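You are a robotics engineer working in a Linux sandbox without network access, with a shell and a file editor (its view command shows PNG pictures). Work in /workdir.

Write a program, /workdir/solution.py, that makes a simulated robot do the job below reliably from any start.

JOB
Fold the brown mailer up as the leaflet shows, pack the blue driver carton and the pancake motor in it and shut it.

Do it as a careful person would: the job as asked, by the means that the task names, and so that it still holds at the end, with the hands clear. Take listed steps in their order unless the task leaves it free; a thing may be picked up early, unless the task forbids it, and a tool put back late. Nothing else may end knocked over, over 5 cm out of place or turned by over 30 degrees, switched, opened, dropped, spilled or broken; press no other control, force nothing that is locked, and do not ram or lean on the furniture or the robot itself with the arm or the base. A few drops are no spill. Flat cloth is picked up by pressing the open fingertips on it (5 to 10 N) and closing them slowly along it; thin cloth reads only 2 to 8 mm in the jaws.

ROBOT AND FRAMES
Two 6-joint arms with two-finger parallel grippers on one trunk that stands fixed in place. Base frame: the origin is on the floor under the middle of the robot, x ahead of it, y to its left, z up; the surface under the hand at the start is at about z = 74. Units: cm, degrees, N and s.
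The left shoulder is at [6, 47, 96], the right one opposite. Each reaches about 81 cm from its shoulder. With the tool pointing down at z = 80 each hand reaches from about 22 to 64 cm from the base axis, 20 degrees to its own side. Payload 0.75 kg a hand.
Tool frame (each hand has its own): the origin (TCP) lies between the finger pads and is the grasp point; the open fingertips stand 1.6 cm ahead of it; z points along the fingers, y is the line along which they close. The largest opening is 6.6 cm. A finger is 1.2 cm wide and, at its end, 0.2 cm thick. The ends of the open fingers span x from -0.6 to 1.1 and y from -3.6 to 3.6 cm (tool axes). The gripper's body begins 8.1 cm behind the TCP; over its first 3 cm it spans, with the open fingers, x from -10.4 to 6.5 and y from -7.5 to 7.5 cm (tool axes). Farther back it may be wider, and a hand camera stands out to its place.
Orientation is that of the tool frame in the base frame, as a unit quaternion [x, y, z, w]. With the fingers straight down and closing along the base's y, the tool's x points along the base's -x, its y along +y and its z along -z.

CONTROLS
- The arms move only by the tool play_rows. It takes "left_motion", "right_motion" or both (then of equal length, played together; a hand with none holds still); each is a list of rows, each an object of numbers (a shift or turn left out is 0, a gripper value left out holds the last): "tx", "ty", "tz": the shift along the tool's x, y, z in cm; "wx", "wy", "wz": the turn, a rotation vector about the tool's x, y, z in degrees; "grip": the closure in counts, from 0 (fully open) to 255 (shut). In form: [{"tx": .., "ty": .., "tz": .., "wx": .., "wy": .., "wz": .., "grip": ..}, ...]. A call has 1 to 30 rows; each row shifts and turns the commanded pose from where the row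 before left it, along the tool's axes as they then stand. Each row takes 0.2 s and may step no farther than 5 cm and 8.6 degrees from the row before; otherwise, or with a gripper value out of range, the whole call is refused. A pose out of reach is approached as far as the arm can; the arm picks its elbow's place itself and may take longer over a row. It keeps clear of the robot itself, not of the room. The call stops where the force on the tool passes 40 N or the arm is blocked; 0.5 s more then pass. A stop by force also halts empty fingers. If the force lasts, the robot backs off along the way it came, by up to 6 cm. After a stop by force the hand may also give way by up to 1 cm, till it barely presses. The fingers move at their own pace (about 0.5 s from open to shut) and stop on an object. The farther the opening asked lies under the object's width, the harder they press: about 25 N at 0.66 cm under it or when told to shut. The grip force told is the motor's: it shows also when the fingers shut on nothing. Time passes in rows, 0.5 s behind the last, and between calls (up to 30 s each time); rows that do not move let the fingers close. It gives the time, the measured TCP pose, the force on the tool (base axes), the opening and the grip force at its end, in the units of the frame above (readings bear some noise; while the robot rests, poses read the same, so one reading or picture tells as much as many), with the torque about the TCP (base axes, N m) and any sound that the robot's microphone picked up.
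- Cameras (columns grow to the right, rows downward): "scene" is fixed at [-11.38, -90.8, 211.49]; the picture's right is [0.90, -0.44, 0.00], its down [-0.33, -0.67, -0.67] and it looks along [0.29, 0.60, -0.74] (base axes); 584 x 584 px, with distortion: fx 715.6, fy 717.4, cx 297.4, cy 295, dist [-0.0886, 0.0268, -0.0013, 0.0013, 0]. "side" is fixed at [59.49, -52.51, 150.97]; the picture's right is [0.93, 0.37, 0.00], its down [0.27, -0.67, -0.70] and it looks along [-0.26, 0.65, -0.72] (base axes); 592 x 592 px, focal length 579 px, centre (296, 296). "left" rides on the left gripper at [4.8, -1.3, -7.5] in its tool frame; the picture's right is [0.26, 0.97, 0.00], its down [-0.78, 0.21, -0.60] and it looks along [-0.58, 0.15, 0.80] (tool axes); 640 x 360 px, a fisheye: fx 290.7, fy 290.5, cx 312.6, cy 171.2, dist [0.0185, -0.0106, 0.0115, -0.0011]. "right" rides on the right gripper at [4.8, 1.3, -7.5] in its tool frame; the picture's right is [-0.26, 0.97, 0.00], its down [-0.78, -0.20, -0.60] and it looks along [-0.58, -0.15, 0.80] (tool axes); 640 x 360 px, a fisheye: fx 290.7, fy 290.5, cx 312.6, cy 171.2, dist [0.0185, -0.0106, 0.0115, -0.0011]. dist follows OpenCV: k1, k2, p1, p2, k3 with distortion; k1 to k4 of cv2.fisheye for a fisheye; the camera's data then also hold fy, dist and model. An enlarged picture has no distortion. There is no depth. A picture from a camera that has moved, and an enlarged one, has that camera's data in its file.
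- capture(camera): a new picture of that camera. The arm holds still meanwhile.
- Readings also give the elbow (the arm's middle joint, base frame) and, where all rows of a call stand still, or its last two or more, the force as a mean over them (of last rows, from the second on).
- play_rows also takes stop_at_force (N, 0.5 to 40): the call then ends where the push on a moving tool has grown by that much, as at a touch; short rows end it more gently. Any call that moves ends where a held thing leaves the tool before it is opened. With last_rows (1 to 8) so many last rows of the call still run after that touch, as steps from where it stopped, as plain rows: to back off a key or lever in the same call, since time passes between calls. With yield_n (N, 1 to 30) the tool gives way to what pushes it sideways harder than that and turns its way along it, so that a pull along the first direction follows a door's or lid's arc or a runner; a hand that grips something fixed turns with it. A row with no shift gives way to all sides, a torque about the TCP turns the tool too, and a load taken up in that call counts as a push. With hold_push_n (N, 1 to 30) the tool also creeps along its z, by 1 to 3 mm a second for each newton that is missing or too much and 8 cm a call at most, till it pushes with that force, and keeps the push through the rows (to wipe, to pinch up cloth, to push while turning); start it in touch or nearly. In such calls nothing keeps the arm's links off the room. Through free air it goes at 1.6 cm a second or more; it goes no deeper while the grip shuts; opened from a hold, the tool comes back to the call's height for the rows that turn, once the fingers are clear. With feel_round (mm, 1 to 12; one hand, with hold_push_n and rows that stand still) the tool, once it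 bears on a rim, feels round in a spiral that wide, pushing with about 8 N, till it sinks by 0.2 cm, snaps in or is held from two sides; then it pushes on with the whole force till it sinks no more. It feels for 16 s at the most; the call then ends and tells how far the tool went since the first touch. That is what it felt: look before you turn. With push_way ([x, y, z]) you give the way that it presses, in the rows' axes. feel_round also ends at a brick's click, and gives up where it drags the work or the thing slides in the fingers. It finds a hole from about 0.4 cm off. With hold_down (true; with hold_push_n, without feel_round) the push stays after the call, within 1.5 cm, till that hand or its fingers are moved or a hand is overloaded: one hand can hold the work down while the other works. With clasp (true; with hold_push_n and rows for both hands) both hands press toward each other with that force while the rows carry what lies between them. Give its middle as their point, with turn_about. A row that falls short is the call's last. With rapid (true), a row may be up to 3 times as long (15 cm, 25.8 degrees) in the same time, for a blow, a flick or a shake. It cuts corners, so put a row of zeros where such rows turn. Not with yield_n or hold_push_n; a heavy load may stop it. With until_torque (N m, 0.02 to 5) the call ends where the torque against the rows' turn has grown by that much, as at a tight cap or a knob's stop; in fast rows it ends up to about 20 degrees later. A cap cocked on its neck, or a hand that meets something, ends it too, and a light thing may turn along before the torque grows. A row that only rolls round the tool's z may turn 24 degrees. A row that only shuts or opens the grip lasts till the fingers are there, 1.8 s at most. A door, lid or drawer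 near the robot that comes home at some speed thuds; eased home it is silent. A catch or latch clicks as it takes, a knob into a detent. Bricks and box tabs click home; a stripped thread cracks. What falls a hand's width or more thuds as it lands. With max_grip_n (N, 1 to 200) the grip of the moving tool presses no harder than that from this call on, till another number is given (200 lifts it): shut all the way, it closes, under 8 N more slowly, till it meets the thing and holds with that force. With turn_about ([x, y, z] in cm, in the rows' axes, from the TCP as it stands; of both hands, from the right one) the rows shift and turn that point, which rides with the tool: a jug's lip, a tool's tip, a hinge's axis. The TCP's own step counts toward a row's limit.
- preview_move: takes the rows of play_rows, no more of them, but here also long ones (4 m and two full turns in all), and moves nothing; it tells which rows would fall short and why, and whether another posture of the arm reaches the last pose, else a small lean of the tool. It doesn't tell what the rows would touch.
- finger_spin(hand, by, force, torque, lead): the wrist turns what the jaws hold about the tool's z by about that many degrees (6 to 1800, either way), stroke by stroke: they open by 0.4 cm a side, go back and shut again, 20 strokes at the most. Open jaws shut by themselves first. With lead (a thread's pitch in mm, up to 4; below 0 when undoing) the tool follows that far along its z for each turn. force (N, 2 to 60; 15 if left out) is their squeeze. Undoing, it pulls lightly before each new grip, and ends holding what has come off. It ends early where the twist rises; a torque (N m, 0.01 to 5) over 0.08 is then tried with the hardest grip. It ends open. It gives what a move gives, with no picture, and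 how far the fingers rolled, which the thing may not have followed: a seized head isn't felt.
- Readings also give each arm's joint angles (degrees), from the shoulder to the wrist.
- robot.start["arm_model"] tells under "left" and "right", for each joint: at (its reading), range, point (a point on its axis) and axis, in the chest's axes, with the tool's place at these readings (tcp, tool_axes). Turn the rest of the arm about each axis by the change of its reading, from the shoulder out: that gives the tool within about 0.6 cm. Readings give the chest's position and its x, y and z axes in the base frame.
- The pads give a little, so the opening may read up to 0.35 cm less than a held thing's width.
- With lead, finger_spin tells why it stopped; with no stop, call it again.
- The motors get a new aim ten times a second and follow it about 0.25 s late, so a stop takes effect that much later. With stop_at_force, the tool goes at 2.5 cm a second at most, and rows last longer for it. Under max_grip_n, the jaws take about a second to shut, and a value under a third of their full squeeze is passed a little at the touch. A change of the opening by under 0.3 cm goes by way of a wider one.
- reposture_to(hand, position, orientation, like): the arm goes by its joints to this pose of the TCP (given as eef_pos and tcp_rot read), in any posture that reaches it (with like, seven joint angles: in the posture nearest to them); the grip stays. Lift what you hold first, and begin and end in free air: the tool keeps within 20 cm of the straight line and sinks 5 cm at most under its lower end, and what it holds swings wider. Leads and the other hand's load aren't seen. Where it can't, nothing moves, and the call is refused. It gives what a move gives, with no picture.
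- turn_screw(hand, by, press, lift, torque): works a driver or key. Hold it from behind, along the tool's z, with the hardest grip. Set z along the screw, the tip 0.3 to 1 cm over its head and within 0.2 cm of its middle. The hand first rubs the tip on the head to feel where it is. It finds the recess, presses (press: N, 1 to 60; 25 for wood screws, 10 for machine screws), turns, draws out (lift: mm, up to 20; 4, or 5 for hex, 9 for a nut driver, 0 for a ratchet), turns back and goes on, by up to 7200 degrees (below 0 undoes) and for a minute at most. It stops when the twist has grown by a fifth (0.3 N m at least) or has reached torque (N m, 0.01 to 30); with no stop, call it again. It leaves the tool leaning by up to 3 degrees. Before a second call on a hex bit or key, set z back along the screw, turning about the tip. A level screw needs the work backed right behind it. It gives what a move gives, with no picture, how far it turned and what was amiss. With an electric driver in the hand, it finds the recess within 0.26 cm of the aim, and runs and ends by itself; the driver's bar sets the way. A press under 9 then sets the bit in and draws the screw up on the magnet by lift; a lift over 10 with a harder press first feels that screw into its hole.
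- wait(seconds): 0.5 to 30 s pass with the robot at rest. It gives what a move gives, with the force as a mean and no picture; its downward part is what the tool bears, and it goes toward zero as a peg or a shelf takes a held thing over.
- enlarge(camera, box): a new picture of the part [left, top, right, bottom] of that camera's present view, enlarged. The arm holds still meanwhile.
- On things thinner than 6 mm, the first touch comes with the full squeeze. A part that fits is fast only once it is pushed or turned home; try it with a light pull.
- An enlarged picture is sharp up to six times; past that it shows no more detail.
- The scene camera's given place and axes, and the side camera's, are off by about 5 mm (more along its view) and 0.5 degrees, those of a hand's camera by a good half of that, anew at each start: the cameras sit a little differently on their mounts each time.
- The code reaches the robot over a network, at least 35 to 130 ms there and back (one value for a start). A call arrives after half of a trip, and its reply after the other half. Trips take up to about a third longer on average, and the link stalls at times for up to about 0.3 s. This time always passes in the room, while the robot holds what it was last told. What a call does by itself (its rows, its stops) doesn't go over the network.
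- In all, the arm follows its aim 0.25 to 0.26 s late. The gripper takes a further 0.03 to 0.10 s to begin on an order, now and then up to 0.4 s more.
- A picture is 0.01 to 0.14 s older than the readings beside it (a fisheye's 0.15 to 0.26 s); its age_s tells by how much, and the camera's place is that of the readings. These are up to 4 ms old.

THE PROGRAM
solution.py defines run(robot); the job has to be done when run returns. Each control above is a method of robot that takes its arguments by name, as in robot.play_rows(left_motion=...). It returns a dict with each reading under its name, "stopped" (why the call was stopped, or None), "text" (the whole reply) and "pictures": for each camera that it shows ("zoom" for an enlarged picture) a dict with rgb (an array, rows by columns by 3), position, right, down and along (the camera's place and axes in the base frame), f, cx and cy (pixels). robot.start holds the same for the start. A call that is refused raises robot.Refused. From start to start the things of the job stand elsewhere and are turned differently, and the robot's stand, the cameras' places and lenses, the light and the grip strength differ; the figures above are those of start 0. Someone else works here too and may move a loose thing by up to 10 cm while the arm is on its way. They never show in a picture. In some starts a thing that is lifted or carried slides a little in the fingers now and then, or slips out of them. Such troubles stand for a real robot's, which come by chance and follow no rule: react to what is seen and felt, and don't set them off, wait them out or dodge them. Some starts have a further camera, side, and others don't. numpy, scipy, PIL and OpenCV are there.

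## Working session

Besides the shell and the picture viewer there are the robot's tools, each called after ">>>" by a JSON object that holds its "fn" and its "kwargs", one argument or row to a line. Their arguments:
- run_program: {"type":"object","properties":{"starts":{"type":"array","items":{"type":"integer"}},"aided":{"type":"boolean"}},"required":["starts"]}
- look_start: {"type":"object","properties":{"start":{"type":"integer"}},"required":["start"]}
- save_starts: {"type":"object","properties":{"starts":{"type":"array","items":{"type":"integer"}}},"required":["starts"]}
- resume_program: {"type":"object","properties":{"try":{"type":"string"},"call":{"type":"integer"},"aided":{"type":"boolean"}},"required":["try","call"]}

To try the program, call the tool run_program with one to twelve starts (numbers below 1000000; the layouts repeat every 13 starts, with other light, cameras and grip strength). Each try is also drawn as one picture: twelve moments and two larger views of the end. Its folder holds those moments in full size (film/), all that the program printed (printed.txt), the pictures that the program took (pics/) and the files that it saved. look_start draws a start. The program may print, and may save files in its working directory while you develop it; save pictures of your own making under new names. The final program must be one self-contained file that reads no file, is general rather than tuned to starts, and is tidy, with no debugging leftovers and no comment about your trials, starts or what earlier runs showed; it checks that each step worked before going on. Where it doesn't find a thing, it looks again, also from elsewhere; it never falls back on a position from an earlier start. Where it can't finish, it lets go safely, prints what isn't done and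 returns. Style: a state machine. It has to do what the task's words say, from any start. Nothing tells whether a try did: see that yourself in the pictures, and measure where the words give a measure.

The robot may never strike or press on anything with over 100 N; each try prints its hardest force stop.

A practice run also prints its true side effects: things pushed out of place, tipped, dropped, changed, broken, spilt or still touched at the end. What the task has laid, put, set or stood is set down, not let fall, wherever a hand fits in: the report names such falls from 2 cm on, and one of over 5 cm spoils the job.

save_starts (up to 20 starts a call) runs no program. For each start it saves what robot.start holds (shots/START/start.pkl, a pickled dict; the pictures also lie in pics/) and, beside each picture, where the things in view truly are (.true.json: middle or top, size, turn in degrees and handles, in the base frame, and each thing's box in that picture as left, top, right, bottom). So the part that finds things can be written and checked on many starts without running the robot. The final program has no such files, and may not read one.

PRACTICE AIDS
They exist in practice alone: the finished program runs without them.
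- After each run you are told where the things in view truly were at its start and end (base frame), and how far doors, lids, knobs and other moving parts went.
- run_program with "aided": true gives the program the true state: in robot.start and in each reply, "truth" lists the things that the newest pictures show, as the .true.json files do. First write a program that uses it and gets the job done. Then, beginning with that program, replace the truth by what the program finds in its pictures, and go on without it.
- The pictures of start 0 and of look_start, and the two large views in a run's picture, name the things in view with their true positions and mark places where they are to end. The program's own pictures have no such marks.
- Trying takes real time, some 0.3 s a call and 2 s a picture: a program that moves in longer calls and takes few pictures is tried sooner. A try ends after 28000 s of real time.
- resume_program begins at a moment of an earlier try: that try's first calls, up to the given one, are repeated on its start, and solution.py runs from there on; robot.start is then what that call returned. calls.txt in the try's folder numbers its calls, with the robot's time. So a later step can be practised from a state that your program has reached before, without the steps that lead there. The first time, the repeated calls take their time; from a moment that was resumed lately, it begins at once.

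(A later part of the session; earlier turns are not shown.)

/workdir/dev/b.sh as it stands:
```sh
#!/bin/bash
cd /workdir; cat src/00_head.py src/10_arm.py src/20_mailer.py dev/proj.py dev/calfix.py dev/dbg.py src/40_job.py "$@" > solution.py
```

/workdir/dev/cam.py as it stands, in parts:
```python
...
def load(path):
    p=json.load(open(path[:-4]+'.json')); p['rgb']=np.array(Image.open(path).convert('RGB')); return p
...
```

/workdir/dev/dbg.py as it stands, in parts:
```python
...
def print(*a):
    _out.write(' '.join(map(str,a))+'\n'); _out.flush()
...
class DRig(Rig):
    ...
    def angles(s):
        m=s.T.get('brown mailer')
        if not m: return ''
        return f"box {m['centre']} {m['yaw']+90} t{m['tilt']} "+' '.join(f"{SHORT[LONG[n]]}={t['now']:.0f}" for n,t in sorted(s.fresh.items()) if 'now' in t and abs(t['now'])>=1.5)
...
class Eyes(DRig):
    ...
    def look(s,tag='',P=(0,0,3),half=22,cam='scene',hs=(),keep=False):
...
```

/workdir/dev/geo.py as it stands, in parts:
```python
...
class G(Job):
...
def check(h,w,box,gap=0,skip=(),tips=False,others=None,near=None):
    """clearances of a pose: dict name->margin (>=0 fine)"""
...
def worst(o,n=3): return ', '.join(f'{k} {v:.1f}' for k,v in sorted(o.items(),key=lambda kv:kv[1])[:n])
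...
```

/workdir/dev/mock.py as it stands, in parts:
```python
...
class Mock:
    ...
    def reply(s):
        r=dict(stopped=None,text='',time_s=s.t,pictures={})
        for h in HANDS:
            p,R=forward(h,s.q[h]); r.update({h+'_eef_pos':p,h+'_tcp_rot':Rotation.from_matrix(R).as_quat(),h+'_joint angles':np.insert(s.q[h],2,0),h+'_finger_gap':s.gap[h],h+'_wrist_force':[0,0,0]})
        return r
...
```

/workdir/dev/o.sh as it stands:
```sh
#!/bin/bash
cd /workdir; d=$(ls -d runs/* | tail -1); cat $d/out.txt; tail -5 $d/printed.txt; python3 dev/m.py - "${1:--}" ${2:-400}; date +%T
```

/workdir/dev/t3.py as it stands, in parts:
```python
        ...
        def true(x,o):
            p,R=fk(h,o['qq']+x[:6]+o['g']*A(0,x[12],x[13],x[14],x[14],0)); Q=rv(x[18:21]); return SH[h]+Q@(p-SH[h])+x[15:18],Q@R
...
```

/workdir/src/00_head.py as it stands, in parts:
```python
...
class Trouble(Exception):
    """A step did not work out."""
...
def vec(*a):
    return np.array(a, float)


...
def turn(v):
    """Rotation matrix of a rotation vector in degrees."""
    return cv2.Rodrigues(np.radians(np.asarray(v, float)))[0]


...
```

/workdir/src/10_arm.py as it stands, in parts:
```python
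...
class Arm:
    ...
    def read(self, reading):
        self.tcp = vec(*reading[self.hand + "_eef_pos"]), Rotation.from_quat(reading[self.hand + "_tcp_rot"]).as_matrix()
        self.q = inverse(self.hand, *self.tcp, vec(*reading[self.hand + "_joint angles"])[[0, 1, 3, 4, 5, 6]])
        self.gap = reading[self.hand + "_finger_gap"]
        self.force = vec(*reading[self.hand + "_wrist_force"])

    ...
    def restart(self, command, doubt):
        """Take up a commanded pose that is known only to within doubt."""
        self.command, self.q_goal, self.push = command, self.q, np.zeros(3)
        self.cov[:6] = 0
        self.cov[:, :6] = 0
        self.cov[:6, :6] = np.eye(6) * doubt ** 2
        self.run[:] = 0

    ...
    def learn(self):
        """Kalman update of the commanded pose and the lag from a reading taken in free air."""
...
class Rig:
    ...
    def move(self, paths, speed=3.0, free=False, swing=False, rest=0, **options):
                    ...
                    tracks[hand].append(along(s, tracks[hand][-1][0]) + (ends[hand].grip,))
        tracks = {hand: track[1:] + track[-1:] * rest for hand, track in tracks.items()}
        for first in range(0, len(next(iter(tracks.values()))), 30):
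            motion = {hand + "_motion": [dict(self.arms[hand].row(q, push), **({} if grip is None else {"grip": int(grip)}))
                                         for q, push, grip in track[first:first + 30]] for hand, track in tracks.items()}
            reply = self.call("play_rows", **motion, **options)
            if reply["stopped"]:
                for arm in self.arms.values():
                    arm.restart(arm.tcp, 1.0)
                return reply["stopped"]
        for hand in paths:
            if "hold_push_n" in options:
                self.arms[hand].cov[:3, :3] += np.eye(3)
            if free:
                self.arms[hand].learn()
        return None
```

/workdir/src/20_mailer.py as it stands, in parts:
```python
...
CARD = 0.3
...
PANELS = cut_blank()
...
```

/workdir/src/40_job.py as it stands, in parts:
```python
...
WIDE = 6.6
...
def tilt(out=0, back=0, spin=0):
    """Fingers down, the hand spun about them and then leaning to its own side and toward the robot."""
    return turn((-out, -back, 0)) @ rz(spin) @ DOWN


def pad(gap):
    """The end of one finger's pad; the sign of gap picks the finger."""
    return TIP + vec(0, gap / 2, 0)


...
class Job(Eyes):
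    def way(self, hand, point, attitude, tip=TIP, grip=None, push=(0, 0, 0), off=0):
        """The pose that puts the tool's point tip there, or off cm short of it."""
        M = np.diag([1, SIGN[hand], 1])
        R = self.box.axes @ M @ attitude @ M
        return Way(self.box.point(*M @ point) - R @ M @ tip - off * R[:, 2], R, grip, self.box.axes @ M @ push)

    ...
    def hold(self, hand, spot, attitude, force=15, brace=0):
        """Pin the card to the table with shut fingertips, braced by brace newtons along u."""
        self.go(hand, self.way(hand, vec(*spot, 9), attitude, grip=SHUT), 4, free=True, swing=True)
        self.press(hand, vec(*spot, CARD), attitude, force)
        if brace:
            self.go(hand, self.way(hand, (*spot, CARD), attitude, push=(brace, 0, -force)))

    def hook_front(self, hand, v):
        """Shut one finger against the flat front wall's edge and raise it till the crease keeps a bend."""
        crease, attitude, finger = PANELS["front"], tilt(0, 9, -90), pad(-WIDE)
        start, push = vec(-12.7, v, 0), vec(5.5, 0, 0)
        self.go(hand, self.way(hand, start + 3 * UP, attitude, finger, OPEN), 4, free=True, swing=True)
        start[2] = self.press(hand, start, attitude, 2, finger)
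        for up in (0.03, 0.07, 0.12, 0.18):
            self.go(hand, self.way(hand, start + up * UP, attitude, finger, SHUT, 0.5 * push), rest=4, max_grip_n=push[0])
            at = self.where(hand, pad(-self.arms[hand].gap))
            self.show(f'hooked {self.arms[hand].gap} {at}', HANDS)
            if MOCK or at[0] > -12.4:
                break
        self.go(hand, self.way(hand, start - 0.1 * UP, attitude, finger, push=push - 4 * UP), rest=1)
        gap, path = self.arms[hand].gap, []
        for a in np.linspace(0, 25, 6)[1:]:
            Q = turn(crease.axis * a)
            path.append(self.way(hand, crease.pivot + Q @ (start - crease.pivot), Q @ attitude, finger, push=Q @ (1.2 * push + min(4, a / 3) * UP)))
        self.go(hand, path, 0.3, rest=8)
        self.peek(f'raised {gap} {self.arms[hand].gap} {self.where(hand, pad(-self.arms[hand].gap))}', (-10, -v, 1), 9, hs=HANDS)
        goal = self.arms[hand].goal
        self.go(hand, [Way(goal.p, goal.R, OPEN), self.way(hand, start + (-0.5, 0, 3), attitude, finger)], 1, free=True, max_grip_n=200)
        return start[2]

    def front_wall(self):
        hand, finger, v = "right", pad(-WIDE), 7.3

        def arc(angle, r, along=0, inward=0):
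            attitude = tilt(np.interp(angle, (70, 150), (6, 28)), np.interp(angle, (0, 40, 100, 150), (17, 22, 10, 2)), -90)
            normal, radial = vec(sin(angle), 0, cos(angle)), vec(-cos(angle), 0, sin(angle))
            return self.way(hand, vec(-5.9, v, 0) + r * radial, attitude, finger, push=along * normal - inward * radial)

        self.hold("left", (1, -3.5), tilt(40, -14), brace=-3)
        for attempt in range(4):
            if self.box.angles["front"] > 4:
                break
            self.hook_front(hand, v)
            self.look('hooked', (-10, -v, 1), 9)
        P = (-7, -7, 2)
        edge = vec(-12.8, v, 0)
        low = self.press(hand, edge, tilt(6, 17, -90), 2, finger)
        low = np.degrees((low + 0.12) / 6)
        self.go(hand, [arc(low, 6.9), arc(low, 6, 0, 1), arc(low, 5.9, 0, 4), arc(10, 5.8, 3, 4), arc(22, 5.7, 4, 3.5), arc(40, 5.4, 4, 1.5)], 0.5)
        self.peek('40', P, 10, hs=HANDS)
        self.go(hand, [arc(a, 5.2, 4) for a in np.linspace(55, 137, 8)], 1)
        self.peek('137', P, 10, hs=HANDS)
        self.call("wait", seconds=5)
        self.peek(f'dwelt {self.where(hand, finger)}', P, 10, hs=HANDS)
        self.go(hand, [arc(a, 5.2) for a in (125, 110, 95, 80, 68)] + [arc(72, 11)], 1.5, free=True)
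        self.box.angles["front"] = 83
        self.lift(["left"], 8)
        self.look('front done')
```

View /workdir/pics/leaf.png

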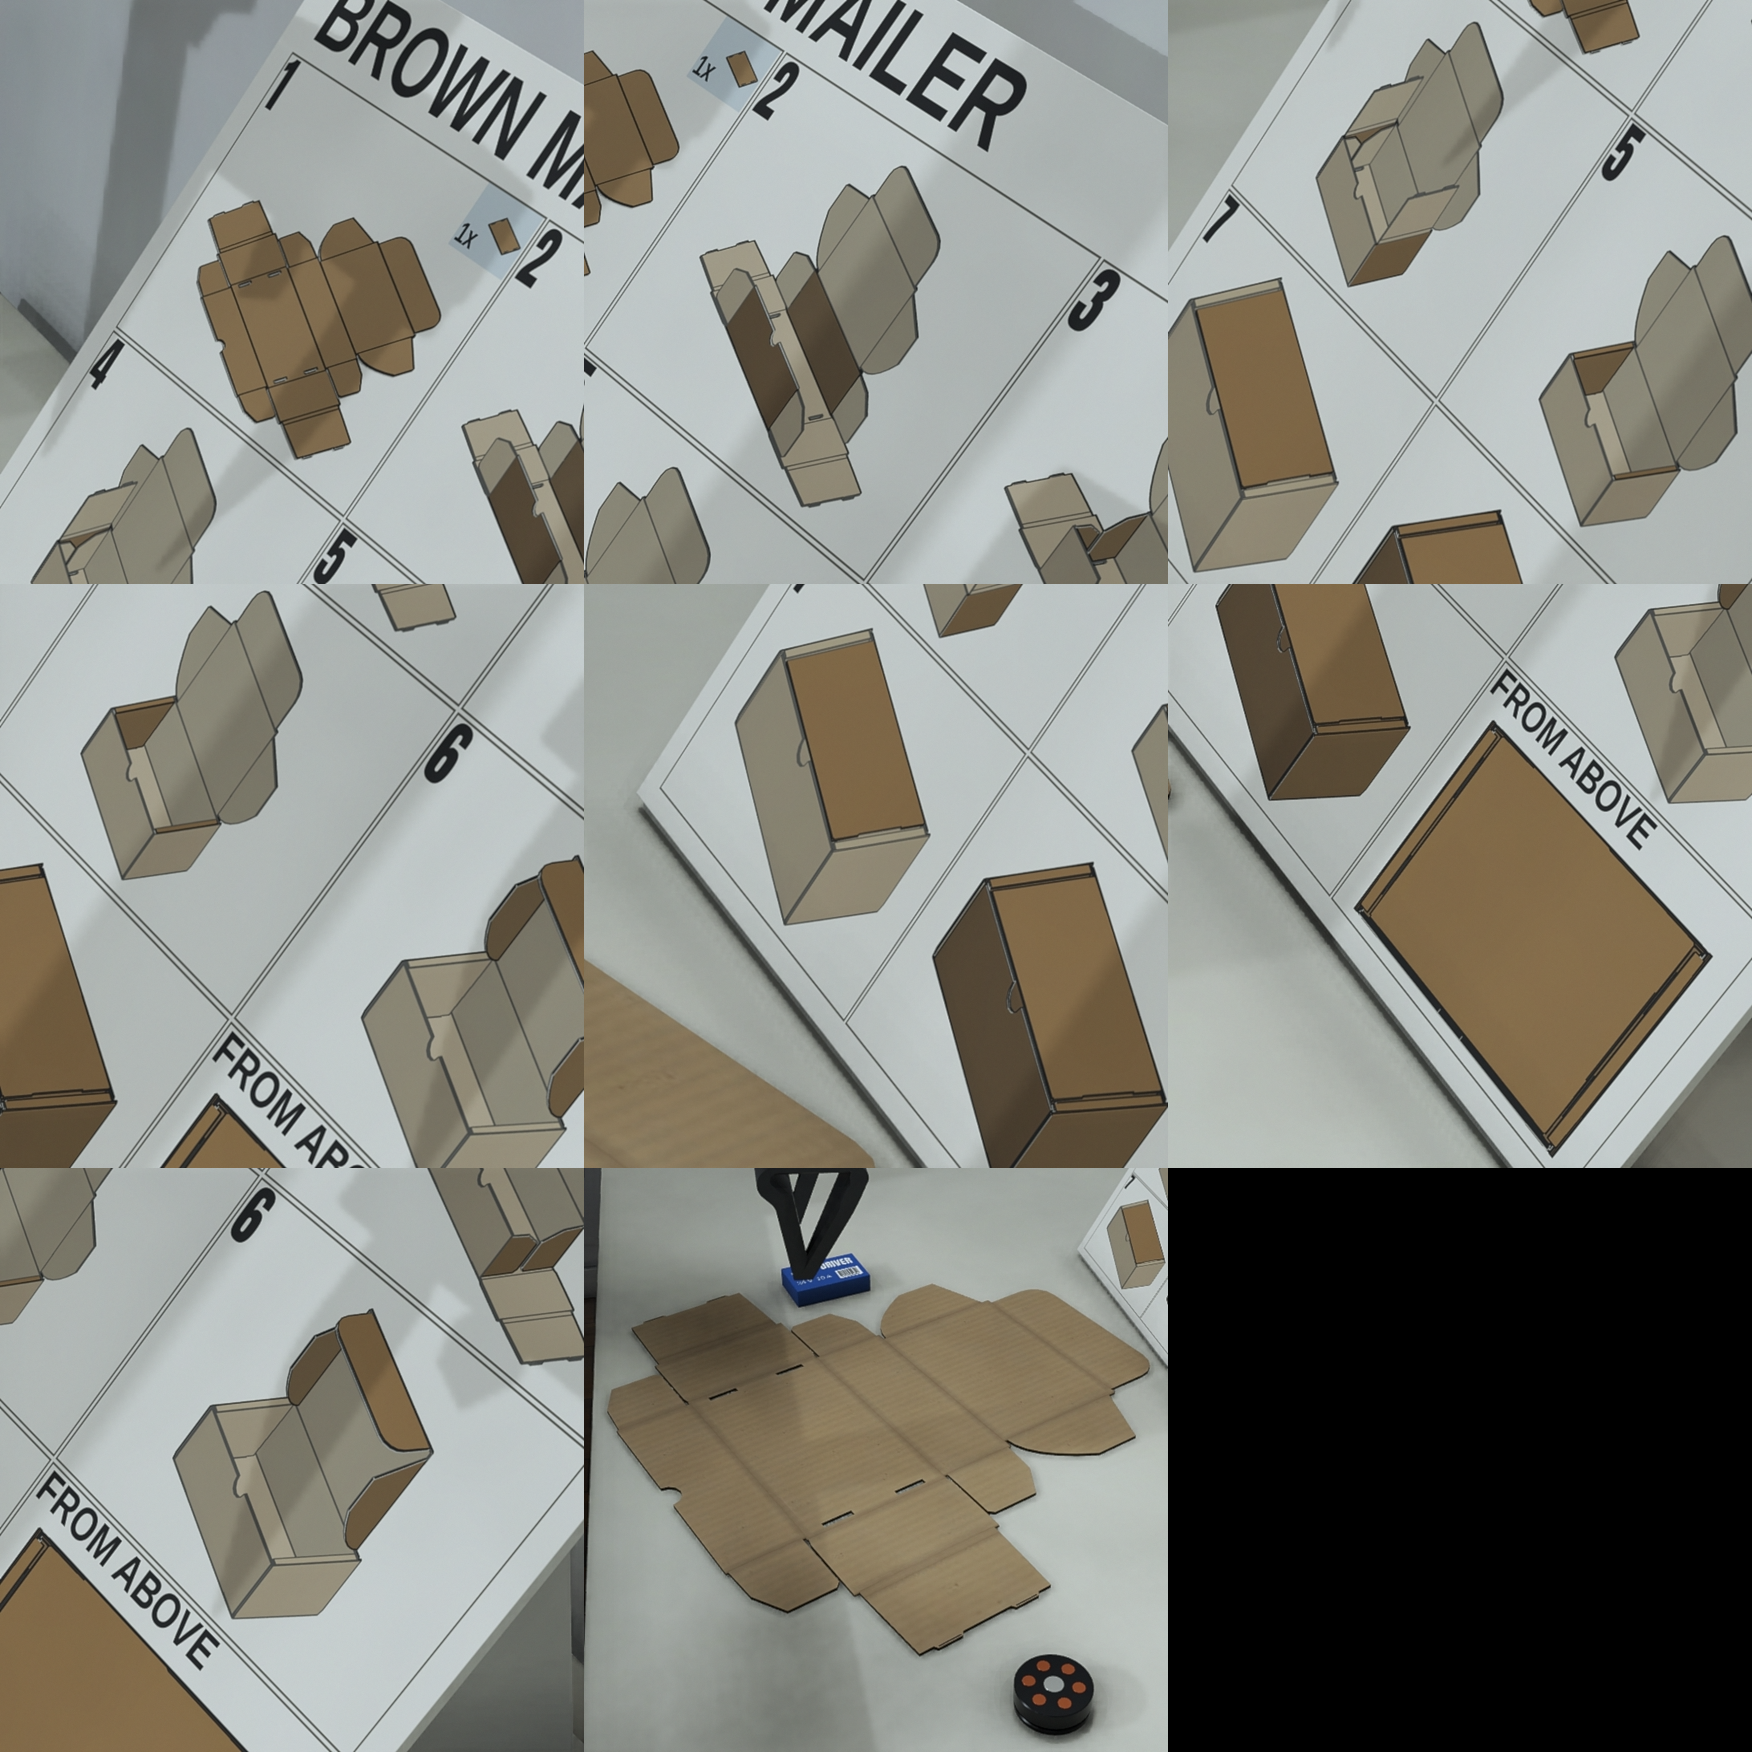

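View /workdir/start0/pics/000_side.png

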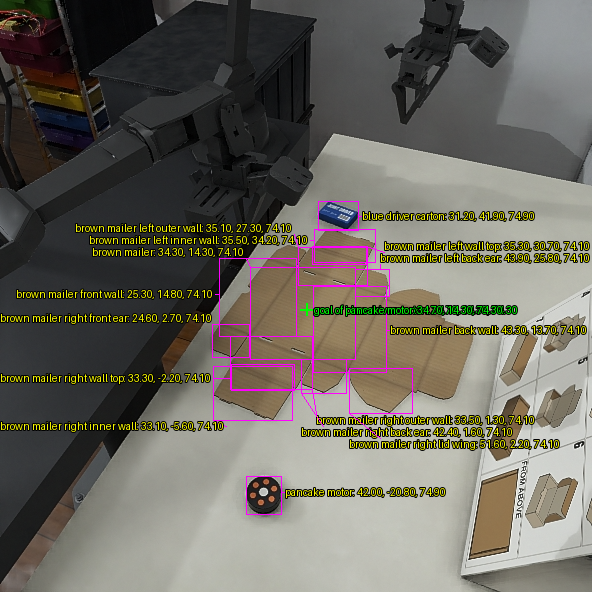

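```bash
cd /workdir; cat runs/039_start7/out.txt; cat runs/038_start7/out.txt; cat runs/036_start7/out.txt; ls runs; python3 -c "
import json
d=json.load(open('shots/7/pics/'+__import__('os').listdir('shots/7/pics')[0].split('_')[0]+'_scene.true.json'))
for t in (d if isinstance(d,list) else d['things']): print(t)
"
```

```text
[1 15s] start | box [33.7, 8.5, 74.2] 19.0 t0 
[7 24s] dragged | box [34.7, 8.4, 74.2] 23.0 t0 
[13 32s] dragged | box [34.9, 8.4, 74.2] 24.0 t0 
[16 38s] pressed [ 1.14 -3.58  0.48] | l e=[ 0.16 -0.01  0.18] F=[-4  5 22] 
[20 46s] pressed [-12.93   7.27   0.04] | r e=[-0.23 -0.05  0.03] F=[-3 -5 11] 
[21 48s] hooked 4.77 [-12.12   7.34   0.16] | l e=[ 0.17 -0.03  0.18] F=[-1  6 21] | r e=[-0.28 -0.15 -0.06] F=[-5 -3  0] 
STOP 23 stopped in row 7 (left hand): the force on the tool passed its limit at 40 N (the readings are from after the 
[24 51s] raised 4.28 3.73 [-11.69   7.23   0.63] | l e=[0. 0. 0.] F=[0 0 2] | r e=[0. 0. 0.] F=[ 4 10 -4] | box [35.2, 8.3, 74.1] 24.0 t0 
[26 52s] hooked | box [35.5, 8.5, 74.1] 24.0 t0 
[29 56s] pressed [-12.71   7.36   0.05] | r e=[ 0.   -0.04  0.05] F=[-2 -2 10] 
[30 58s] hooked 4.71 [-11.53   7.67   0.16] | l e=[0.27 0.17 0.05] F=[0 1 1] | r e=[ 0.36 -0.23 -0.06] F=[ 1  3 -3] 
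[33 63s] raised 3.41 0.02 [-7.2   8.47  2.51] | l e=[0.25 0.15 0.05] F=[0 0 1] | r e=[ 1.98 -0.41  0.51] F=[ -7 -12   2] | box [37.0, 9.2, 74.1] 29.0 t0 
[35 65s] hooked | box [36.9, 9.2, 74.1] 29.0 t0 
[38 70s] pressed [-12.65   7.35   0.05] | r e=[ 0.05 -0.01  0.06] F=[-1 -2  9] 
[39 71s] hooked 4.55 [-11.55   7.69   0.17] | l e=[0.38 0.28 0.07] F=[0 1 1] | r e=[ 0.3  -0.27 -0.06] F=[ 1  4 -3] 
[42 76s] raised 3.34 0.0 [-7.48  8.3   2.46] | l e=[0.14 0.06 0.08] F=[-1  0  0] | r e=[ 1.68 -0.24  0.47] F=[ -8 -11   2] | box [38.4, 10.5, 74.2] 33.0 t0 
[44 79s] hooked | box [38.4, 10.5, 74.2] 33.0 t0 
[47 83s] pressed [-12.72   7.35   0.  ] | r e=[-0.   -0.04  0.  ] F=[ 3  4 10] 
[48 85s] hooked 4.46 [-11.55   7.73   0.11] | l e=[0.24 0.15 0.04] F=[0 1 1] | r e=[ 0.3  -0.29 -0.09] F=[-3 -5  1] 
[51 90s] raised 2.41 0.0 [-7.81  8.43  2.46] | l e=[0.23 0.15 0.06] F=[1 1 0] | r e=[ 1.5  -0.39  0.51] F=[ -9 -12   1] | box [39.4, 12.0, 74.1] 39.0 t0 
[53 93s] hooked | box [39.4, 11.9, 74.2] 39.0 t0 
[55 96s] pressed [-12.86   7.23   0.08] | r e=[-0.1   0.01  0.09] F=[ 0 -1 11] 
[57 99s] 40 | l e=[0.22 0.15 0.06] F=[0 1 1] | r e=[0.9  0.14 0.84] F=[ 1  2 -5] | box [39.4, 12.0, 74.2] 39.0 t0 
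   NOTE 58 right hand out of reach, approached as far as the arm can: row 16 (row 16: joint 2 at its end (1 is at the shoulder); short by 0.3 cm and 1.0 degrees)
[59 103s] 137 | l e=[0.21 0.14 0.06] F=[0 0 1] | r e=[ 0.13 -0.45 -0.65] F=[10 10 -1] | box [39.4, 12.0, 74.2] 39.0 t0 
[61 108s] dwelt [-4.7   8.14  2.79] | l e=[0.2  0.14 0.06] F=[1 0 0] | r e=[ 0.13 -0.45 -0.63] F=[ 6  8 -1] | box [39.4, 12.0, 74.2] 39.0 t0 
[64 114s] front done | box [39.4, 12.0, 74.2] 39.0 t0 
[1 15s] start | box [33.7, 8.5, 74.2] 19.0 t0 
[4 21s] pressed [ 0.69 -3.58  0.51] | l e=[ 0.2  -0.01  0.21] F=[-2  4 21] 
[8 28s] pressed [-13.01   6.69   0.  ] | r e=[-0.11 -0.19 -0.01] F=[ 2  0 14] 
[9 30s] hooked 5.35 [-12.6    6.6    0.04] | l e=[ 0.2  -0.02  0.2 ] F=[ 0  3 20] | r e=[-0.35 -0.15 -0.03] F=[-4 -5  9] 
[10 32s] hooked 3.88 [-12.02   6.7    0.04] | l e=[ 0.2  -0.02  0.2 ] F=[ 1  3 19] | r e=[-0.43 -0.34 -0.18] F=[-3 -2  3] 
[11 33s] seated 3.81 [-12.02   6.69   0.01] | l e=[ 0.21 -0.02  0.2 ] F=[ 2  2 18] | r e=[-0.48 -0.32 -0.05] F=[-11 -16  16] 
[13 34s] raised 8 3.83 [-11.8    6.58   0.69] | l e=[0.27 0.02 0.2 ] F=[ 1  3 19] | r e=[-0.37 -0.18 -0.24] F=[-13 -17   2] | box [34.0, 8.6, 74.1] 19.0 t0 F=6
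[15 36s] raised 14 3.8 [-11.61   6.5    1.39] | l e=[0.32 0.06 0.19] F=[ 1  4 19] | r e=[-0.36 -0.09 -0.1 ] F=[-13 -18   2] | box [34.1, 8.6, 74.1] 19.0 t0 F=13
[17 37s] raised 20 3.78 [-11.46   6.48   1.93] | l e=[0.38 0.09 0.18] F=[ 0  4 20] | r e=[-0.4  -0.08 -0.12] F=[-15 -18   2] | box [34.1, 8.6, 74.1] 19.0 t0 F=18
[19 38s] raised 26 3.78 [-11.21   6.44   2.5 ] | l e=[0.4  0.1  0.18] F=[ 1  4 18] | r e=[-0.4  -0.04 -0.07] F=[-16 -19   3] | box [34.1, 8.6, 74.1] 19.0 t0 F=23
[21 41s] raised 33 1.79 [-7.67  7.76  2.82] | l e=[0.42 0.11 0.19] F=[ 0  4 20] | r e=[ 2.22 -0.63  0.16] F=[ -9 -12   2] | box [34.2, 8.7, 74.1] 18.0 t0 F=6
[23 43s] hooked | box [34.2, 8.7, 74.1] 18.0 t0 F=6
[1 86s] start | l e=[0. 0. 0.] F=[-3  3 19] | r e=[0. 0. 0.] F=[-8 -8  2] | box [33.7, 9.5, 74.1] 20.0 t0 F=17 Rfe=5
[5 94s] pressed [ 2.2  -3.16  0.47] | l e=[ 0.24 -0.08  0.17] F=[-5  6 22] 
[9 102s] 40 | l e=[ 0.24 -0.1   0.18] F=[-1  5 22] | r e=[ 0.71 -0.23 -0.32] F=[ 3 12 -6] | box [33.3, 10.0, 74.1] 20.0 t0 F=50 Rfe=5
[11 104s] 85 | l e=[ 0.25 -0.11  0.18] F=[-2  4 21] | r e=[ 0.78 -0.35 -0.6 ] F=[ -9 -10   2] | box [33.3, 10.0, 74.1] 20.0 t0 F=97 Rfe=5
[13 105s] 100 [-4.6   7.    4.33] | l e=[ 0.25 -0.11  0.18] F=[-1  4 21] | r e=[ 0.58 -0.45 -0.8 ] F=[-10  -9   4] | box [33.3, 10.0, 74.1] 20.0 t0 F=111 Rfe=4
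[15 107s] 115 [-3.28  7.5   3.35] | l e=[ 0.26 -0.11  0.17] F=[-2  5 23] | r e=[ 0.78 -0.93 -1.37] F=[-10  -7   4] | box [33.3, 10.0, 74.1] 20.0 t0 F=134
[17 108s] 130 [-2.79  7.48  2.87] | l e=[ 0.27 -0.09  0.16] F=[-1  4 21] | r e=[ 0.17 -1.06 -1.17] F=[-13 -14  16] | box [33.3, 10.0, 74.1] 20.0 t0 F=143 Lfe=-16 Rfe=-17
STOP 18 stopped in row 2 (right hand): the force on the tool passed its limit at 40 N (the readings are from after the
[19 109s] 145 [-2.41  7.45  2.55] | l e=[0. 0. 0.] F=[-2  4  4] | r e=[0. 0. 0.] F=[6 6 4] | box [33.4, 10.0, 74.1] 20.0 t0 F=149 Lfe=-40 Rfe=-40
002_start5
003_start5
004_start6
005_start6
005_start7
006_start7
007_start7
008_start7
009_start7
010_start7
011_start7
012_start7
013_start7
014_start7
015_start7
016_start7
017_start7
018_start7
019_start7
020_start7
021_start7
022_start7
023_start7
024_start7
025_start7
026_start7
027_start7
028_start7
029_start7
030_start7
031_start7
032_start7
033_start7
034_start7
035_start7
036_start7
037_start7
038_start7
039_start7
{'name': 'brown mailer', 'centre': [30.1, 9.2, 74.1], 'size': [19.6, 11.8, 0.3], 'yaw': -80.0, 'tilt': 0, 'foot_top_z': [74.0, 74.3], 'box': [259, 278, 346, 359]}
{'name': 'blue driver carton', 'centre': [46.9, 43.0, 74.9], 'size': [7.2, 4.6, 1.8], 'yaw': -20.0, 'tilt': 0, 'foot_top_z': [74.0, 75.8], 'box': [427, 262, 459, 291]}
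{'name': 'brown mailer inside', 'top': [30.5, 9.3, 74.3], 'size': [15.2, 9.1], 'yaw': -80.0}
{'name': 'pancake motor', 'centre': [35.3, -25.2, 74.9], 'size': [4.8, 4.8, 1.8], 'yaw': -84.0, 'tilt': 0, 'foot_top_z': [74.0, 75.8], 'box': [188, 415, 213, 441]}
{'name': 'brown mailer left lid wing', 'centre': [45.8, 23.3, 74.1], 'handles': [[46.6, 25.7, 74.1]], 'moves': 'turns', 'axis': [0.98, 0.18, 0.0], 'pivot': [46.0, 21.0, 74.1], 'now': 0.0, 'shut_open': [90.0, 0.0], 'box': [367, 311, 409, 338]}
{'name': 'brown mailer right outer wall', 'centre': [32.4, -3.6, 74.1], 'moves': 'turns', 'axis': [-0.98, -0.18, 0.0], 'pivot': [31.9, -0.5, 74.1], 'now': -0.0, 'shut_open': [90.0, 0.0], 'box': [240, 332, 299, 380]}
{'name': 'brown mailer right front ear', 'centre': [23.5, -4.3, 74.1], 'handles': [[24.2, -6.3, 74.1]], 'moves': 'turns', 'axis': [-0.98, -0.18, 0.0], 'pivot': [22.8, -1.7, 74.1], 'now': -0.0, 'shut_open': [90.0, 0.0], 'box': [229, 319, 258, 347]}
{'name': 'brown mailer right wall top', 'centre': [33.0, -7.0, 74.1], 'moves': 'turns', 'axis': [-0.98, -0.18, 0.0], 'pivot': [33.0, -6.7, 74.1], 'now': 0.0, 'shut_open': [90.0, 0.0], 'box': [241, 352, 282, 381]}
{'name': 'brown mailer left back ear', 'centre': [36.7, 22.7, 74.1], 'handles': [[35.9, 24.7, 74.1]], 'moves': 'turns', 'axis': [0.98, 0.18, 0.0], 'pivot': [37.4, 20.2, 74.1], 'now': 0.0, 'shut_open': [90.0, 0.0], 'box': [347, 288, 372, 313]}
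{'name': 'brown mailer right inner wall', 'centre': [33.7, -10.4, 74.1], 'handles': [[34.1, -12.7, 74.1]], 'moves': 'turns', 'axis': [-0.98, -0.18, 0.0], 'pivot': [33.1, -7.3, 74.1], 'now': 0.0, 'shut_open': [90.0, 0.0], 'box': [223, 355, 280, 402]}
{'name': 'brown mailer front wall', 'centre': [21.2, 7.6, 74.1], 'moves': 'turns', 'axis': [-0.18, 0.98, 0.0], 'pivot': [24.3, 8.2, 74.1], 'now': 0.0, 'shut_open': [90.0, 0.0], 'box': [239, 268, 305, 331]}
{'name': 'brown mailer right back ear', 'centre': [41.0, -1.1, 74.1], 'handles': [[41.0, -3.2, 74.1]], 'moves': 'turns', 'axis': [-0.98, -0.18, 0.0], 'pivot': [40.8, 1.5, 74.1], 'now': 0.0, 'shut_open': [90.0, 0.0], 'box': [288, 358, 323, 387]}
{'name': 'brown mailer left inner wall', 'centre': [26.5, 28.8, 74.1], 'handles': [[26.1, 31.1, 74.1]], 'moves': 'turns', 'axis': [0.98, 0.18, 0.0], 'pivot': [27.1, 25.8, 74.1], 'now': 0.0, 'shut_open': [90.0, 0.0], 'box': [323, 247, 370, 281]}
{'name': 'brown mailer left wall top', 'centre': [27.2, 25.4, 74.1], 'moves': 'turns', 'axis': [0.98, 0.18, 0.0], 'pivot': [27.2, 25.1, 74.1], 'now': 0.0, 'shut_open': [90.0, 0.0], 'box': [321, 262, 360, 283]}
{'name': 'brown mailer back wall', 'centre': [39.0, 10.8, 74.1], 'moves': 'turns', 'axis': [0.18, -0.98, 0.0], 'pivot': [35.9, 10.3, 74.1], 'now': -0.0, 'shut_open': [90.0, 0.0], 'box': [300, 301, 368, 373]}
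{'name': 'brown mailer left outer wall', 'centre': [27.8, 22.0, 74.1], 'moves': 'turns', 'axis': [0.98, 0.18, 0.0], 'pivot': [28.3, 18.9, 74.1], 'now': -0.0, 'shut_open': [90.0, 0.0], 'box': [306, 262, 360, 300]}
```

```bash
cd /workdir; cat > dev/s1.py <<'EOF'
exec(open('/workdir/dev/geo.py').read())
g=G()
crease=PANELS['front']; finger_=pad(-WIDE)
for v in (7.3,8.5):
  R=[]
  for a in (0,12,25):
    Q=turn(crease.axis*a); start=vec(-12.7,v,0)
    w=g.way('right',crease.pivot+Q@(start-crease.pivot),Q@tilt(0,9,-90),finger_)
    o,q,P=check('right',w,G(front=a).box,gap=4,skip=('front',)); R.append(P); print(v,a,q.round(),worst(o))
  R=np.vstack(R); T=cKDTree(R)
  for spot in ((1,-3.5),(1,-2),(1,0)):
    for att in ((40,-14,0),(47,-14,0),(45,-20,0),(45,-14,90),(45,-14,-90),(40,-14,-45),(40,-14,45)):
        w=g.way('left',vec(*spot,CARD),tilt(*att)); o,q,P=check('left',w,g.box)
        print('  ',spot,att,q.round(),'hands %.1f'%T.query(P)[0].min(),worst(o,2))
EOF
python3 dev/s1.py
```

```text
7.3 0 [ 66.  41.  88.  -9.  45. -42.] stand 1.2, lim 2.4, q5 2.7
7.3 12 [ 62.  46.  76.   2.  61. -53.] lim 1.9, stand 3.4, right front ear 3.8
7.3 25 [ 59.  54.  59.   9.  80. -58.] lim 1.1, reach 2.1, right front ear 3.8
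   (1, -3.5) (40, -14, 0) [ 42.  40. 107.  91.  27. -16.] hands 1.2 floor 0.8, q5 0.9
   (1, -3.5) (47, -14, 0) [ 41.  41. 110. 110.  32. -37.] hands 1.6 floor -0.4, table -0.4
   (1, -3.5) (45, -20, 0) [ 39.  42. 107.  98.  36. -24.] hands 2.4 table -0.4, floor -0.4
   (1, -3.5) (45, -14, 90) [ 42.  40. 111. 107.  30.  56.] hands 0.9 table -1.0, left outer -0.4
   (1, -3.5) (45, -14, -90) [  42.   40.  109.  105.   30. -121.] hands 0.1 floor 0.8, table 1.0
   (1, -3.5) (40, -14, -45) [ 43.  40. 106.  90.  27. -60.] hands 0.7 q5 0.9, floor 1.0
   (1, -3.5) (40, -14, 45) [ 42.  40. 107.  92.  27.  28.] hands 2.6 left back ear 0.3, table 0.5
   (1, -2) (40, -14, 0) [ 41.  38. 110.  94.  28. -20.] hands 1.2 floor 0.8, left outer 1.0
   (1, -2) (47, -14, 0) [ 40.  40. 114. 112.  33. -40.] hands 2.1 floor -0.4, table -0.4
   (1, -2) (45, -20, 0) [ 38.  41. 110.  99.  37. -27.] hands 2.5 table -0.4, floor -0.4
   (1, -2) (45, -14, 90) [ 41.  39. 114. 110.  32.  53.] hands 2.0 table -1.0, left outer -0.4
   (1, -2) (45, -14, -90) [  41.   39.  113.  108.   31. -124.] hands 1.2 floor 0.8, table 1.0
   (1, -2) (40, -14, -45) [ 42.  38. 110.  93.  28. -64.] hands 0.6 q5 1.0, floor 1.0
   (1, -2) (40, -14, 45) [ 41.  38. 111.  95.  28.  23.] hands 3.0 left back ear 0.3, table 0.5
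   (1, 0) (40, -14, 0) [ 40.  37. 115.  97.  29. -26.] hands 2.1 left outer 0.8, table 1.0
   (1, 0) (47, -14, 0) [ 39.  38. 118. 114.  35. -44.] hands 3.2 left outer -0.4, table -0.4
   (1, 0) (45, -20, 0) [ 37.  40. 114. 101.  38. -31.] hands 3.2 table -0.4, left outer -0.4
   (1, 0) (45, -14, 90) [ 40.  38. 118. 112.  33.  49.] hands 3.4 table -1.0, left outer -0.4
   (1, 0) (45, -14, -90) [  40.   37.  117.  110.   32. -129.] hands 2.6 floor 0.8, table 1.0
   (1, 0) (40, -14, -45) [ 40.  36. 114.  97.  29. -70.] hands 0.6 floor 1.0, left back ear 1.0
   (1, 0) (40, -14, 45) [ 40.  37. 115.  99.  29.  18.] hands 3.0 left back ear 0.3, table 0.5
8.5 0 [ 65.  40.  90.  -9.  43. -43.] stand 1.7, lim 2.5, q5 2.5
8.5 12 [ 61.  45.  79.   2.  59. -54.] lim 2.0, right front ear 3.8, stand 3.9
8.5 25 [ 58.  53.  62.   9.  78. -59.] lim 1.2, reach 2.8, right front ear 3.8
   (1, -3.5) (40, -14, 0) [ 42.  40. 107.  91.  27. -16.] hands 1.2 floor 0.8, q5 0.9
   (1, -3.5) (47, -14, 0) [ 41.  41. 110. 110.  32. -37.] hands 2.0 floor -0.4, table -0.4
   (1, -3.5) (45, -20, 0) [ 39.  42. 107.  98.  36. -24.] hands 2.5 table -0.4, floor -0.4
   (1, -3.5) (45, -14, 90) [ 42.  40. 111. 107.  30.  56.] hands 1.7 table -1.0, left outer -0.4
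   (1, -3.5) (45, -14, -90) [  42.   40.  109.  105.   30. -121.] hands 0.9 floor 0.8, table 1.0
   (1, -3.5) (40, -14, -45) [ 43.  40. 106.  90.  27. -60.] hands 0.6 q5 0.9, floor 1.0
   (1, -3.5) (40, -14, 45) [ 42.  40. 107.  92.  27.  28.] hands 2.9 left back ear 0.3, table 0.5
   (1, -2) (40, -14, 0) [ 41.  38. 110.  94.  28. -20.] hands 1.6 floor 0.8, left outer 1.0
   (1, -2) (47, -14, 0) [ 40.  40. 114. 112.  33. -40.] hands 2.7 floor -0.4, table -0.4
   (1, -2) (45, -20, 0) [ 38.  41. 110.  99.  37. -27.] hands 2.9 table -0.4, floor -0.4
   (1, -2) (45, -14, 90) [ 41.  39. 114. 110.  32.  53.] hands 2.8 table -1.0, left outer -0.4
   (1, -2) (45, -14, -90) [  41.   39.  113.  108.   31. -124.] hands 2.0 floor 0.8, table 1.0
   (1, -2) (40, -14, -45) [ 42.  38. 110.  93.  28. -64.] hands 0.6 q5 1.0, floor 1.0
   (1, -2) (40, -14, 45) [ 41.  38. 111.  95.  28.  23.] hands 3.0 left back ear 0.3, table 0.5
   (1, 0) (40, -14, 0) [ 40.  37. 115.  97.  29. -26.] hands 2.9 left outer 0.8, table 1.0
   (1, 0) (47, -14, 0) [ 39.  38. 118. 114.  35. -44.] hands 4.1 left outer -0.4, table -0.4
   (1, 0) (45, -20, 0) [ 37.  40. 114. 101.  38. -31.] hands 4.0 table -0.4, left outer -0.4
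   (1, 0) (45, -14, 90) [ 40.  38. 118. 112.  33.  49.] hands 4.2 table -1.0, left outer -0.4
   (1, 0) (45, -14, -90) [  40.   37.  117.  110.   32. -129.] hands 3.4 floor 0.8, table 1.0
   (1, 0) (40, -14, -45) [ 40.  36. 114.  97.  29. -70.] hands 1.1 floor 1.0, left back ear 1.0
   (1, 0) (40, -14, 45) [ 40.  37. 115.  99.  29.  18.] hands 3.0 left back ear 0.3, table 0.5
```

```bash
cd /workdir; ls runs/039_start7 runs/039_start7/film runs/039_start7/pics; cat runs/039_start7/calls.txt | sed -n '24,31p' | cut -c1-250
```

```text
runs/039_start7:
calls.txt
film
film.png
out.txt
pics
printed.txt
solution.py

runs/039_start7/film:
00_14s.png
01_15s.png
02_28s.png
03_35s.png
04_49s.png
05_55s.png
06_70s.png
07_77s.png
08_90s.png
09_96s.png
10_109s.png
11_114s.png

runs/039_start7/pics:
010_zoom.json
010_zoom.png
011_scene.json
011_scene.png
018_zoom.json
018_zoom.png
025_zoom.json
025_zoom.png
039_zoom.json
039_zoom.png
041_zoom.json
041_zoom.png
050_zoom.json
050_zoom.png
052_zoom.json
052_zoom.png
061_zoom.json
061_zoom.png
063_zoom.json
063_zoom.png
072_zoom.json
072_zoom.png
074_zoom.json
074_zoom.png
079_zoom.json
079_zoom.png
082_zoom.json
082_zoom.png
085_zoom.json
085_zoom.png
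088_zoom.json
088_zoom.png
24 43.1 s play_rows
25 44.5 s play_rows
26 45.9 s play_rows
27 47.6 s play_rows
28 48.7 s play_rows
29 50.6 s play_rows
30 50.7 s enlarge
31 52.4 s play_rows
```

```bash
cd /workdir; python3 - <<'EOF'
import re
s=open('src/10_arm.py').read()
s=s.replace('''                    arm.restart(arm.tcp, 1.0)
                return reply["stopped"]
''','''                    arm.restart(arm.tcp, 1.0)
                raise Trouble(reply["stopped"])
''').replace('''                self.arms[hand].learn()
        return None''','''                self.arms[hand].learn()''')
open('src/10_arm.py','w').write(s)
s=open('src/40_job.py').read()
s=s.replace('tilt(0, 9, -90), pad(-WIDE)','tilt(0, 11, -90), pad(-WIDE)')
s=s.replace('np.linspace(0, 25, 6)[1:]','np.linspace(0, 23, 6)[1:]')
s=s.replace('self.hold("left", (1, -3.5), tilt(40, -14), brace=-3)','self.hold("left", (1, -2), tilt(39, -13, 45), brace=-3)')
s=s.replace('if self.box.angles["front"] > 4:','if self.box.angles["front"] > 2.5:')
open('src/40_job.py','w').write(s)
EOF
cat > dev/r.py <<'EOF'

def run(robot):
    j=Job(robot); j.look('start')
    j.moving={'front','right front ear'}
    j.front_wall()
EOF
dev/b.sh dev/r.py; python3 dev/mock.py
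```

```text
[3 8s] pressed [ 1.  -2.   0.3] | l e=[-0. -0.  0.] F=[0 0 0] 
[7 16s] pressed [-12.7   7.3  -0. ] | r e=[ 0. -0.  0.] F=[0 0 0] 
[8 18s] hooked 0.0 [-9.46  7.3   0.66] | l e=[-0. -0.  0.] F=[0 0 0] | r e=[ 0. -0. -0.] F=[0 0 0] 
[14 29s] pressed [-12.7   7.3  -0. ] | r e=[-0. -0. -0.] F=[0 0 0] 
[15 31s] hooked 0.0 [-9.46  7.3   0.66] | l e=[-0. -0.  0.] F=[0 0 0] | r e=[-0. -0. -0.] F=[0 0 0] 
[21 42s] pressed [-12.7   7.3  -0. ] | r e=[-0. -0. -0.] F=[0 0 0] 
[22 44s] hooked 0.0 [-9.46  7.3   0.66] | l e=[-0. -0.  0.] F=[0 0 0] | r e=[-0. -0. -0.] F=[0 0 0] 
[28 55s] pressed [-12.7   7.3  -0. ] | r e=[-0. -0. -0.] F=[0 0 0] 
[29 57s] hooked 0.0 [-9.46  7.3   0.66] | l e=[-0. -0.  0.] F=[0 0 0] | r e=[-0. -0. -0.] F=[0 0 0] 
[34 67s] pressed [-12.8   7.3  -0. ] | r e=[-0. -0. -0.] F=[0 0 0] 
time 85 calls 39
```

>>> {"fn": "resume_program", "kwargs": {
  "try": "039_start7",
  "call": 19,
  "aided": true
}}

```text
start 7: the program crashed; ended at 51 s after 11 calls; force stops 1, the hardest at 40 N; side effects: none; picture: runs/040_start7/film.png
truly, at the start (base frame, cm): brown mailer middle [30.1, 9.2, 74.1], turned -80.0 degrees; blue driver carton middle [46.9, 43.0, 74.9], turned -20.0 degrees; brown mailer inside top [30.5, 9.3, 74.3], turned -80.0 degrees; pancake motor middle [35.3, -25.2, 74.9], turned -84.0 degrees; brown mailer left lid wing middle [45.8, 23.3, 74.1], turned to 0.0 degrees (shut 90.0, open 0.0); brown mailer right outer wall middle [32.4, -3.6, 74.1], turned to -0.0 degrees (shut 90.0, open 0.0); brown mailer right front ear middle [23.5, -4.3, 74.1], turned to -0.0 degrees (shut 90.0, open 0.0); brown mailer right wall top middle [33.0, -7.0, 74.1], turned to 0.0 degrees (shut 90.0, open 0.0); brown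 mailer left back ear middle [36.7, 22.7, 74.1], turned to 0.0 degrees (shut 90.0, open 0.0); brown mailer right inner wall middle [33.7, -10.4, 74.1], turned to 0.0 degrees (shut 90.0, open 0.0); brown mailer front wall middle [21.2, 7.6, 74.1], turned to 0.0 degrees (shut 90.0, open 0.0); brown mailer right back ear middle [41.0, -1.1, 74.1], turned to 0.0 degrees (shut 90.0, open 0.0); brown mailer left inner wall middle [26.5, 28.8, 74.1], turned to 0.0 degrees (shut 90.0, open 0.0); brown mailer left wall top middle [27.2, 25.4, 74.1], turned to 0.0 degrees (shut 90.0, open 0.0); brown mailer back wall middle [39.0, 10.8, 74.1], turned to -0.0 degrees (shut 90.0, open 0.0); brown mailer left outer wall middle [27.8, 22.0, 74.1], turned to -0.0 degrees (shut 90.0, open 0.0)
truly, at the end (base frame, cm): brown mailer middle [35.0, 8.4, 74.2], turned -65.0 degrees; blue driver carton middle [46.9, 43.0, 74.9], turned -20.0 degrees; brown mailer inside top [35.3, 8.6, 74.3], turned -65.0 degrees; pancake motor middle [35.3, -25.2, 74.9], turned -84.0 degrees; brown mailer right front ear middle [31.9, -6.3, 74.2], turned to 0.0 degrees (shut 90.0, open 0.0); brown mailer front wall middle [26.8, 4.7, 74.2], turned to 0.6 degrees (shut 90.0, open 0.0); brown mailer back wall middle [43.2, 12.2, 74.2], turned to 0.0 degrees (shut 90.0, open 0.0); brown mailer right outer wall middle [40.4, -3.4, 74.2], turned to 0.1 degrees (shut 90.0, open 0.0); brown mailer right back ear middle [48.1, 1.1, 74.2], turned to 0.1 degrees (shut 90.0, open 0.0); brown mailer left outer wall middle [29.6, 20.2, 74.2], turned to 0.4 degrees (shut 90.0, open 0.0); brown mailer right wall top middle [41.8, -6.6, 74.2], turned to 0.2 degrees (shut 90.0, open 0.0); brown mailer left back ear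 middle [38.1, 23.1, 74.2], turned to 0.0 degrees (shut 90.0, open 0.0); brown mailer lid middle [51.3, 15.9, 74.2], turned to -0.0 degrees (shut 90.0, open 0.0); brown mailer right inner wall middle [43.2, -9.7, 74.2], turned to -0.0 degrees (shut 90.0, open 0.0); brown mailer left front ear middle [21.8, 15.7, 74.2], turned to 0.0 degrees (shut 90.0, open 0.0); brown mailer left wall top middle [28.1, 23.4, 74.2], turned to 0.4 degrees (shut 90.0, open 0.0)
truly, parts that move: brown mailer left lid wing turns from 90 (shut) to 0 (open) degrees: 0 at the start, 0 to 0 on the way, 0 at the end; brown mailer right outer wall turns from 90 (shut) to 0 (open) degrees: -0 at the start, -0 to 0.1 on the way, 0.1 at the end; brown mailer right front ear turns from 90 (shut) to 0 (open) degrees: -0 at the start, -0 to -0 on the way, 0 at the end; brown mailer right wall top turns from 90 (shut) to 0 (open) degrees: 0 at the start, 0 to 0.3 on the way, 0.2 at the end; brown mailer left back ear turns from 90 (shut) to 0 (open) degrees: 0 at the start, 0 to 0 on the way, 0 at the end; brown mailer right inner wall turns from 90 (shut) to 0 (open) degrees: 0 at the start, 0 to 0 on the way, -0 at the end; brown mailer front wall turns from 90 (shut) to 0 (open) degrees: 0 at the start, 0 to 0.6 on the way, 0.6 at the end; brown mailer right back ear turns from 90 (shut) to 0 (open) degrees: 0 at the start, 0 to 0.1 on the way, 0.1 at the end
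Traceback (most recent call last):
  File "solution.py", line 564, in run
    j.front_wall()
    ~~~~~~~~~~~~^^
  File "solution.py", line 544, in front_wall
    self.hook_front(hand, v)
    ~~~~~~~~~~~~~~~^^^^^^^^^
  File "solution.py", line 526, in hook_front
    self.go(hand, path, 0.3, rest=8)
    ~~~~~~~^^^^^^^^^^^^^^^^^^^^^^^^^
  File "solution.py", line 471, in go
    return self.move({hand: path}, speed, **options)
           ~~~~~~~~~^^^^^^^^^^^^^^^^^^^^^^^^^^^^^^^^
  File "solution.py", line 286, in move
    raise Trouble(reply["stopped"])
<run_path>.Trouble: stopped in row 5 (left hand): the force on the tool passed its limit at 40 N (the readings are from after the stop); the commanded pose is now the measured one
```

```bash
cd /workdir; dev/o.sh; cat dev/m.py
```

```text
[1 32s] start | box [35.0, 8.4, 74.2] 24.0 t0 
[4 39s] pressed [ 1.2  -2.19  0.7 ] | l e=[ 0.26 -0.09  0.39] F=[-4  6 22] 
[8 46s] pressed [-12.78   7.24   0.06] | r e=[-0.12  0.06  0.07] F=[-1 -4  9] 
[9 48s] hooked 4.67 [-12.17   7.25   0.15] | l e=[ 0.26 -0.1   0.38] F=[-1  2 21] | r e=[-0.41 -0.1  -0.13] F=[-2  1 -3] 
STOP 11 stopped in row 5 (left hand): the force on the tool passed its limit at 40 N (the readings are from after the 
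    return self.move({hand: path}, speed, **options)
           ~~~~~~~~~^^^^^^^^^^^^^^^^^^^^^^^^^^^^^^^^
  File "solution.py", line 286, in move
    raise Trouble(reply["stopped"])
<run_path>.Trouble: stopped in row 5 (left hand): the force on the tool passed its limit at 40 N (the readings are from after the stop); the commanded pose is now the measured one
/workdir/runs/040_start7 2
20:53:06
import sys,glob
from PIL import Image, ImageDraw
run=sorted(glob.glob('/workdir/runs/*'))[-1] if sys.argv[1]=='-' else glob.glob(f'/workdir/runs/{sys.argv[1]}*')[0]
fs=[f for f in sorted(glob.glob(run+'/pics/*.png')) if not f.split('/')[-1].startswith('000')]
if len(sys.argv)>2 and sys.argv[2]!='-': fs=eval('fs['+sys.argv[2]+']')
S=int(sys.argv[3]) if len(sys.argv)>3 else 400
C=min(len(fs),max(1,1600//S)); W=Image.new('RGB',(C*S,((len(fs)-1)//C+1)*S))
for i,f in enumerate(fs):
    im=Image.open(f).convert('RGB'); im.thumbnail((S,S)); ImageDraw.Draw(im).text((3,3),f.split('/')[-1][:-4],fill=(255,0,0)); W.paste(im,((i%C)*S,(i//C)*S))
W.save('/workdir/pics/a.png'); print(run,len(fs))
```

View /workdir/runs/040_start7/film/11_51s.png

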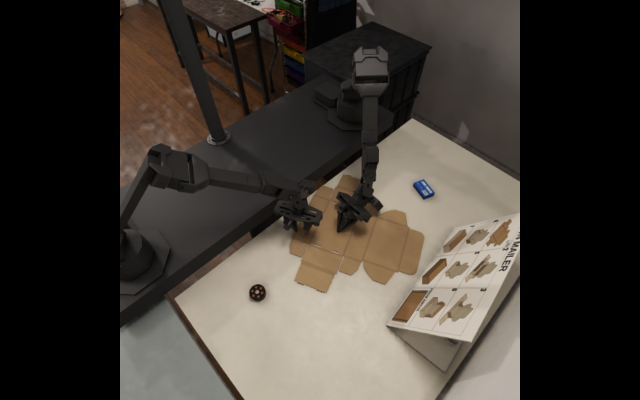

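```bash
cd /workdir; ls runs/040_start7/film runs/040_start7/pics; cat runs/040_start7/printed.txt | head -20 | cut -c1-400
```

```text
runs/040_start7/film:
00_14s.png
01_22s.png
02_22s.png
03_28s.png
04_32s.png
05_32s.png
06_39s.png
07_39s.png
08_45s.png
09_51s.png
10_51s.png
11_51s.png

runs/040_start7/pics:
026_zoom.json
026_zoom.png
027_scene.json
027_scene.png
Traceback (most recent call last):
  File "solution.py", line 564, in run
    j.front_wall()
    ~~~~~~~~~~~~^^
  File "solution.py", line 544, in front_wall
    self.hook_front(hand, v)
    ~~~~~~~~~~~~~~~^^^^^^^^^
  File "solution.py", line 526, in hook_front
    self.go(hand, path, 0.3, rest=8)
    ~~~~~~~^^^^^^^^^^^^^^^^^^^^^^^^^
  File "solution.py", line 471, in go
    return self.move({hand: path}, speed, **options)
           ~~~~~~~~~^^^^^^^^^^^^^^^^^^^^^^^^^^^^^^^^
  File "solution.py", line 286, in move
    raise Trouble(reply["stopped"])
<run_path>.Trouble: stopped in row 5 (left hand): the force on the tool passed its limit at 40 N (the readings are from after the stop); the commanded pose is now the measured one
```

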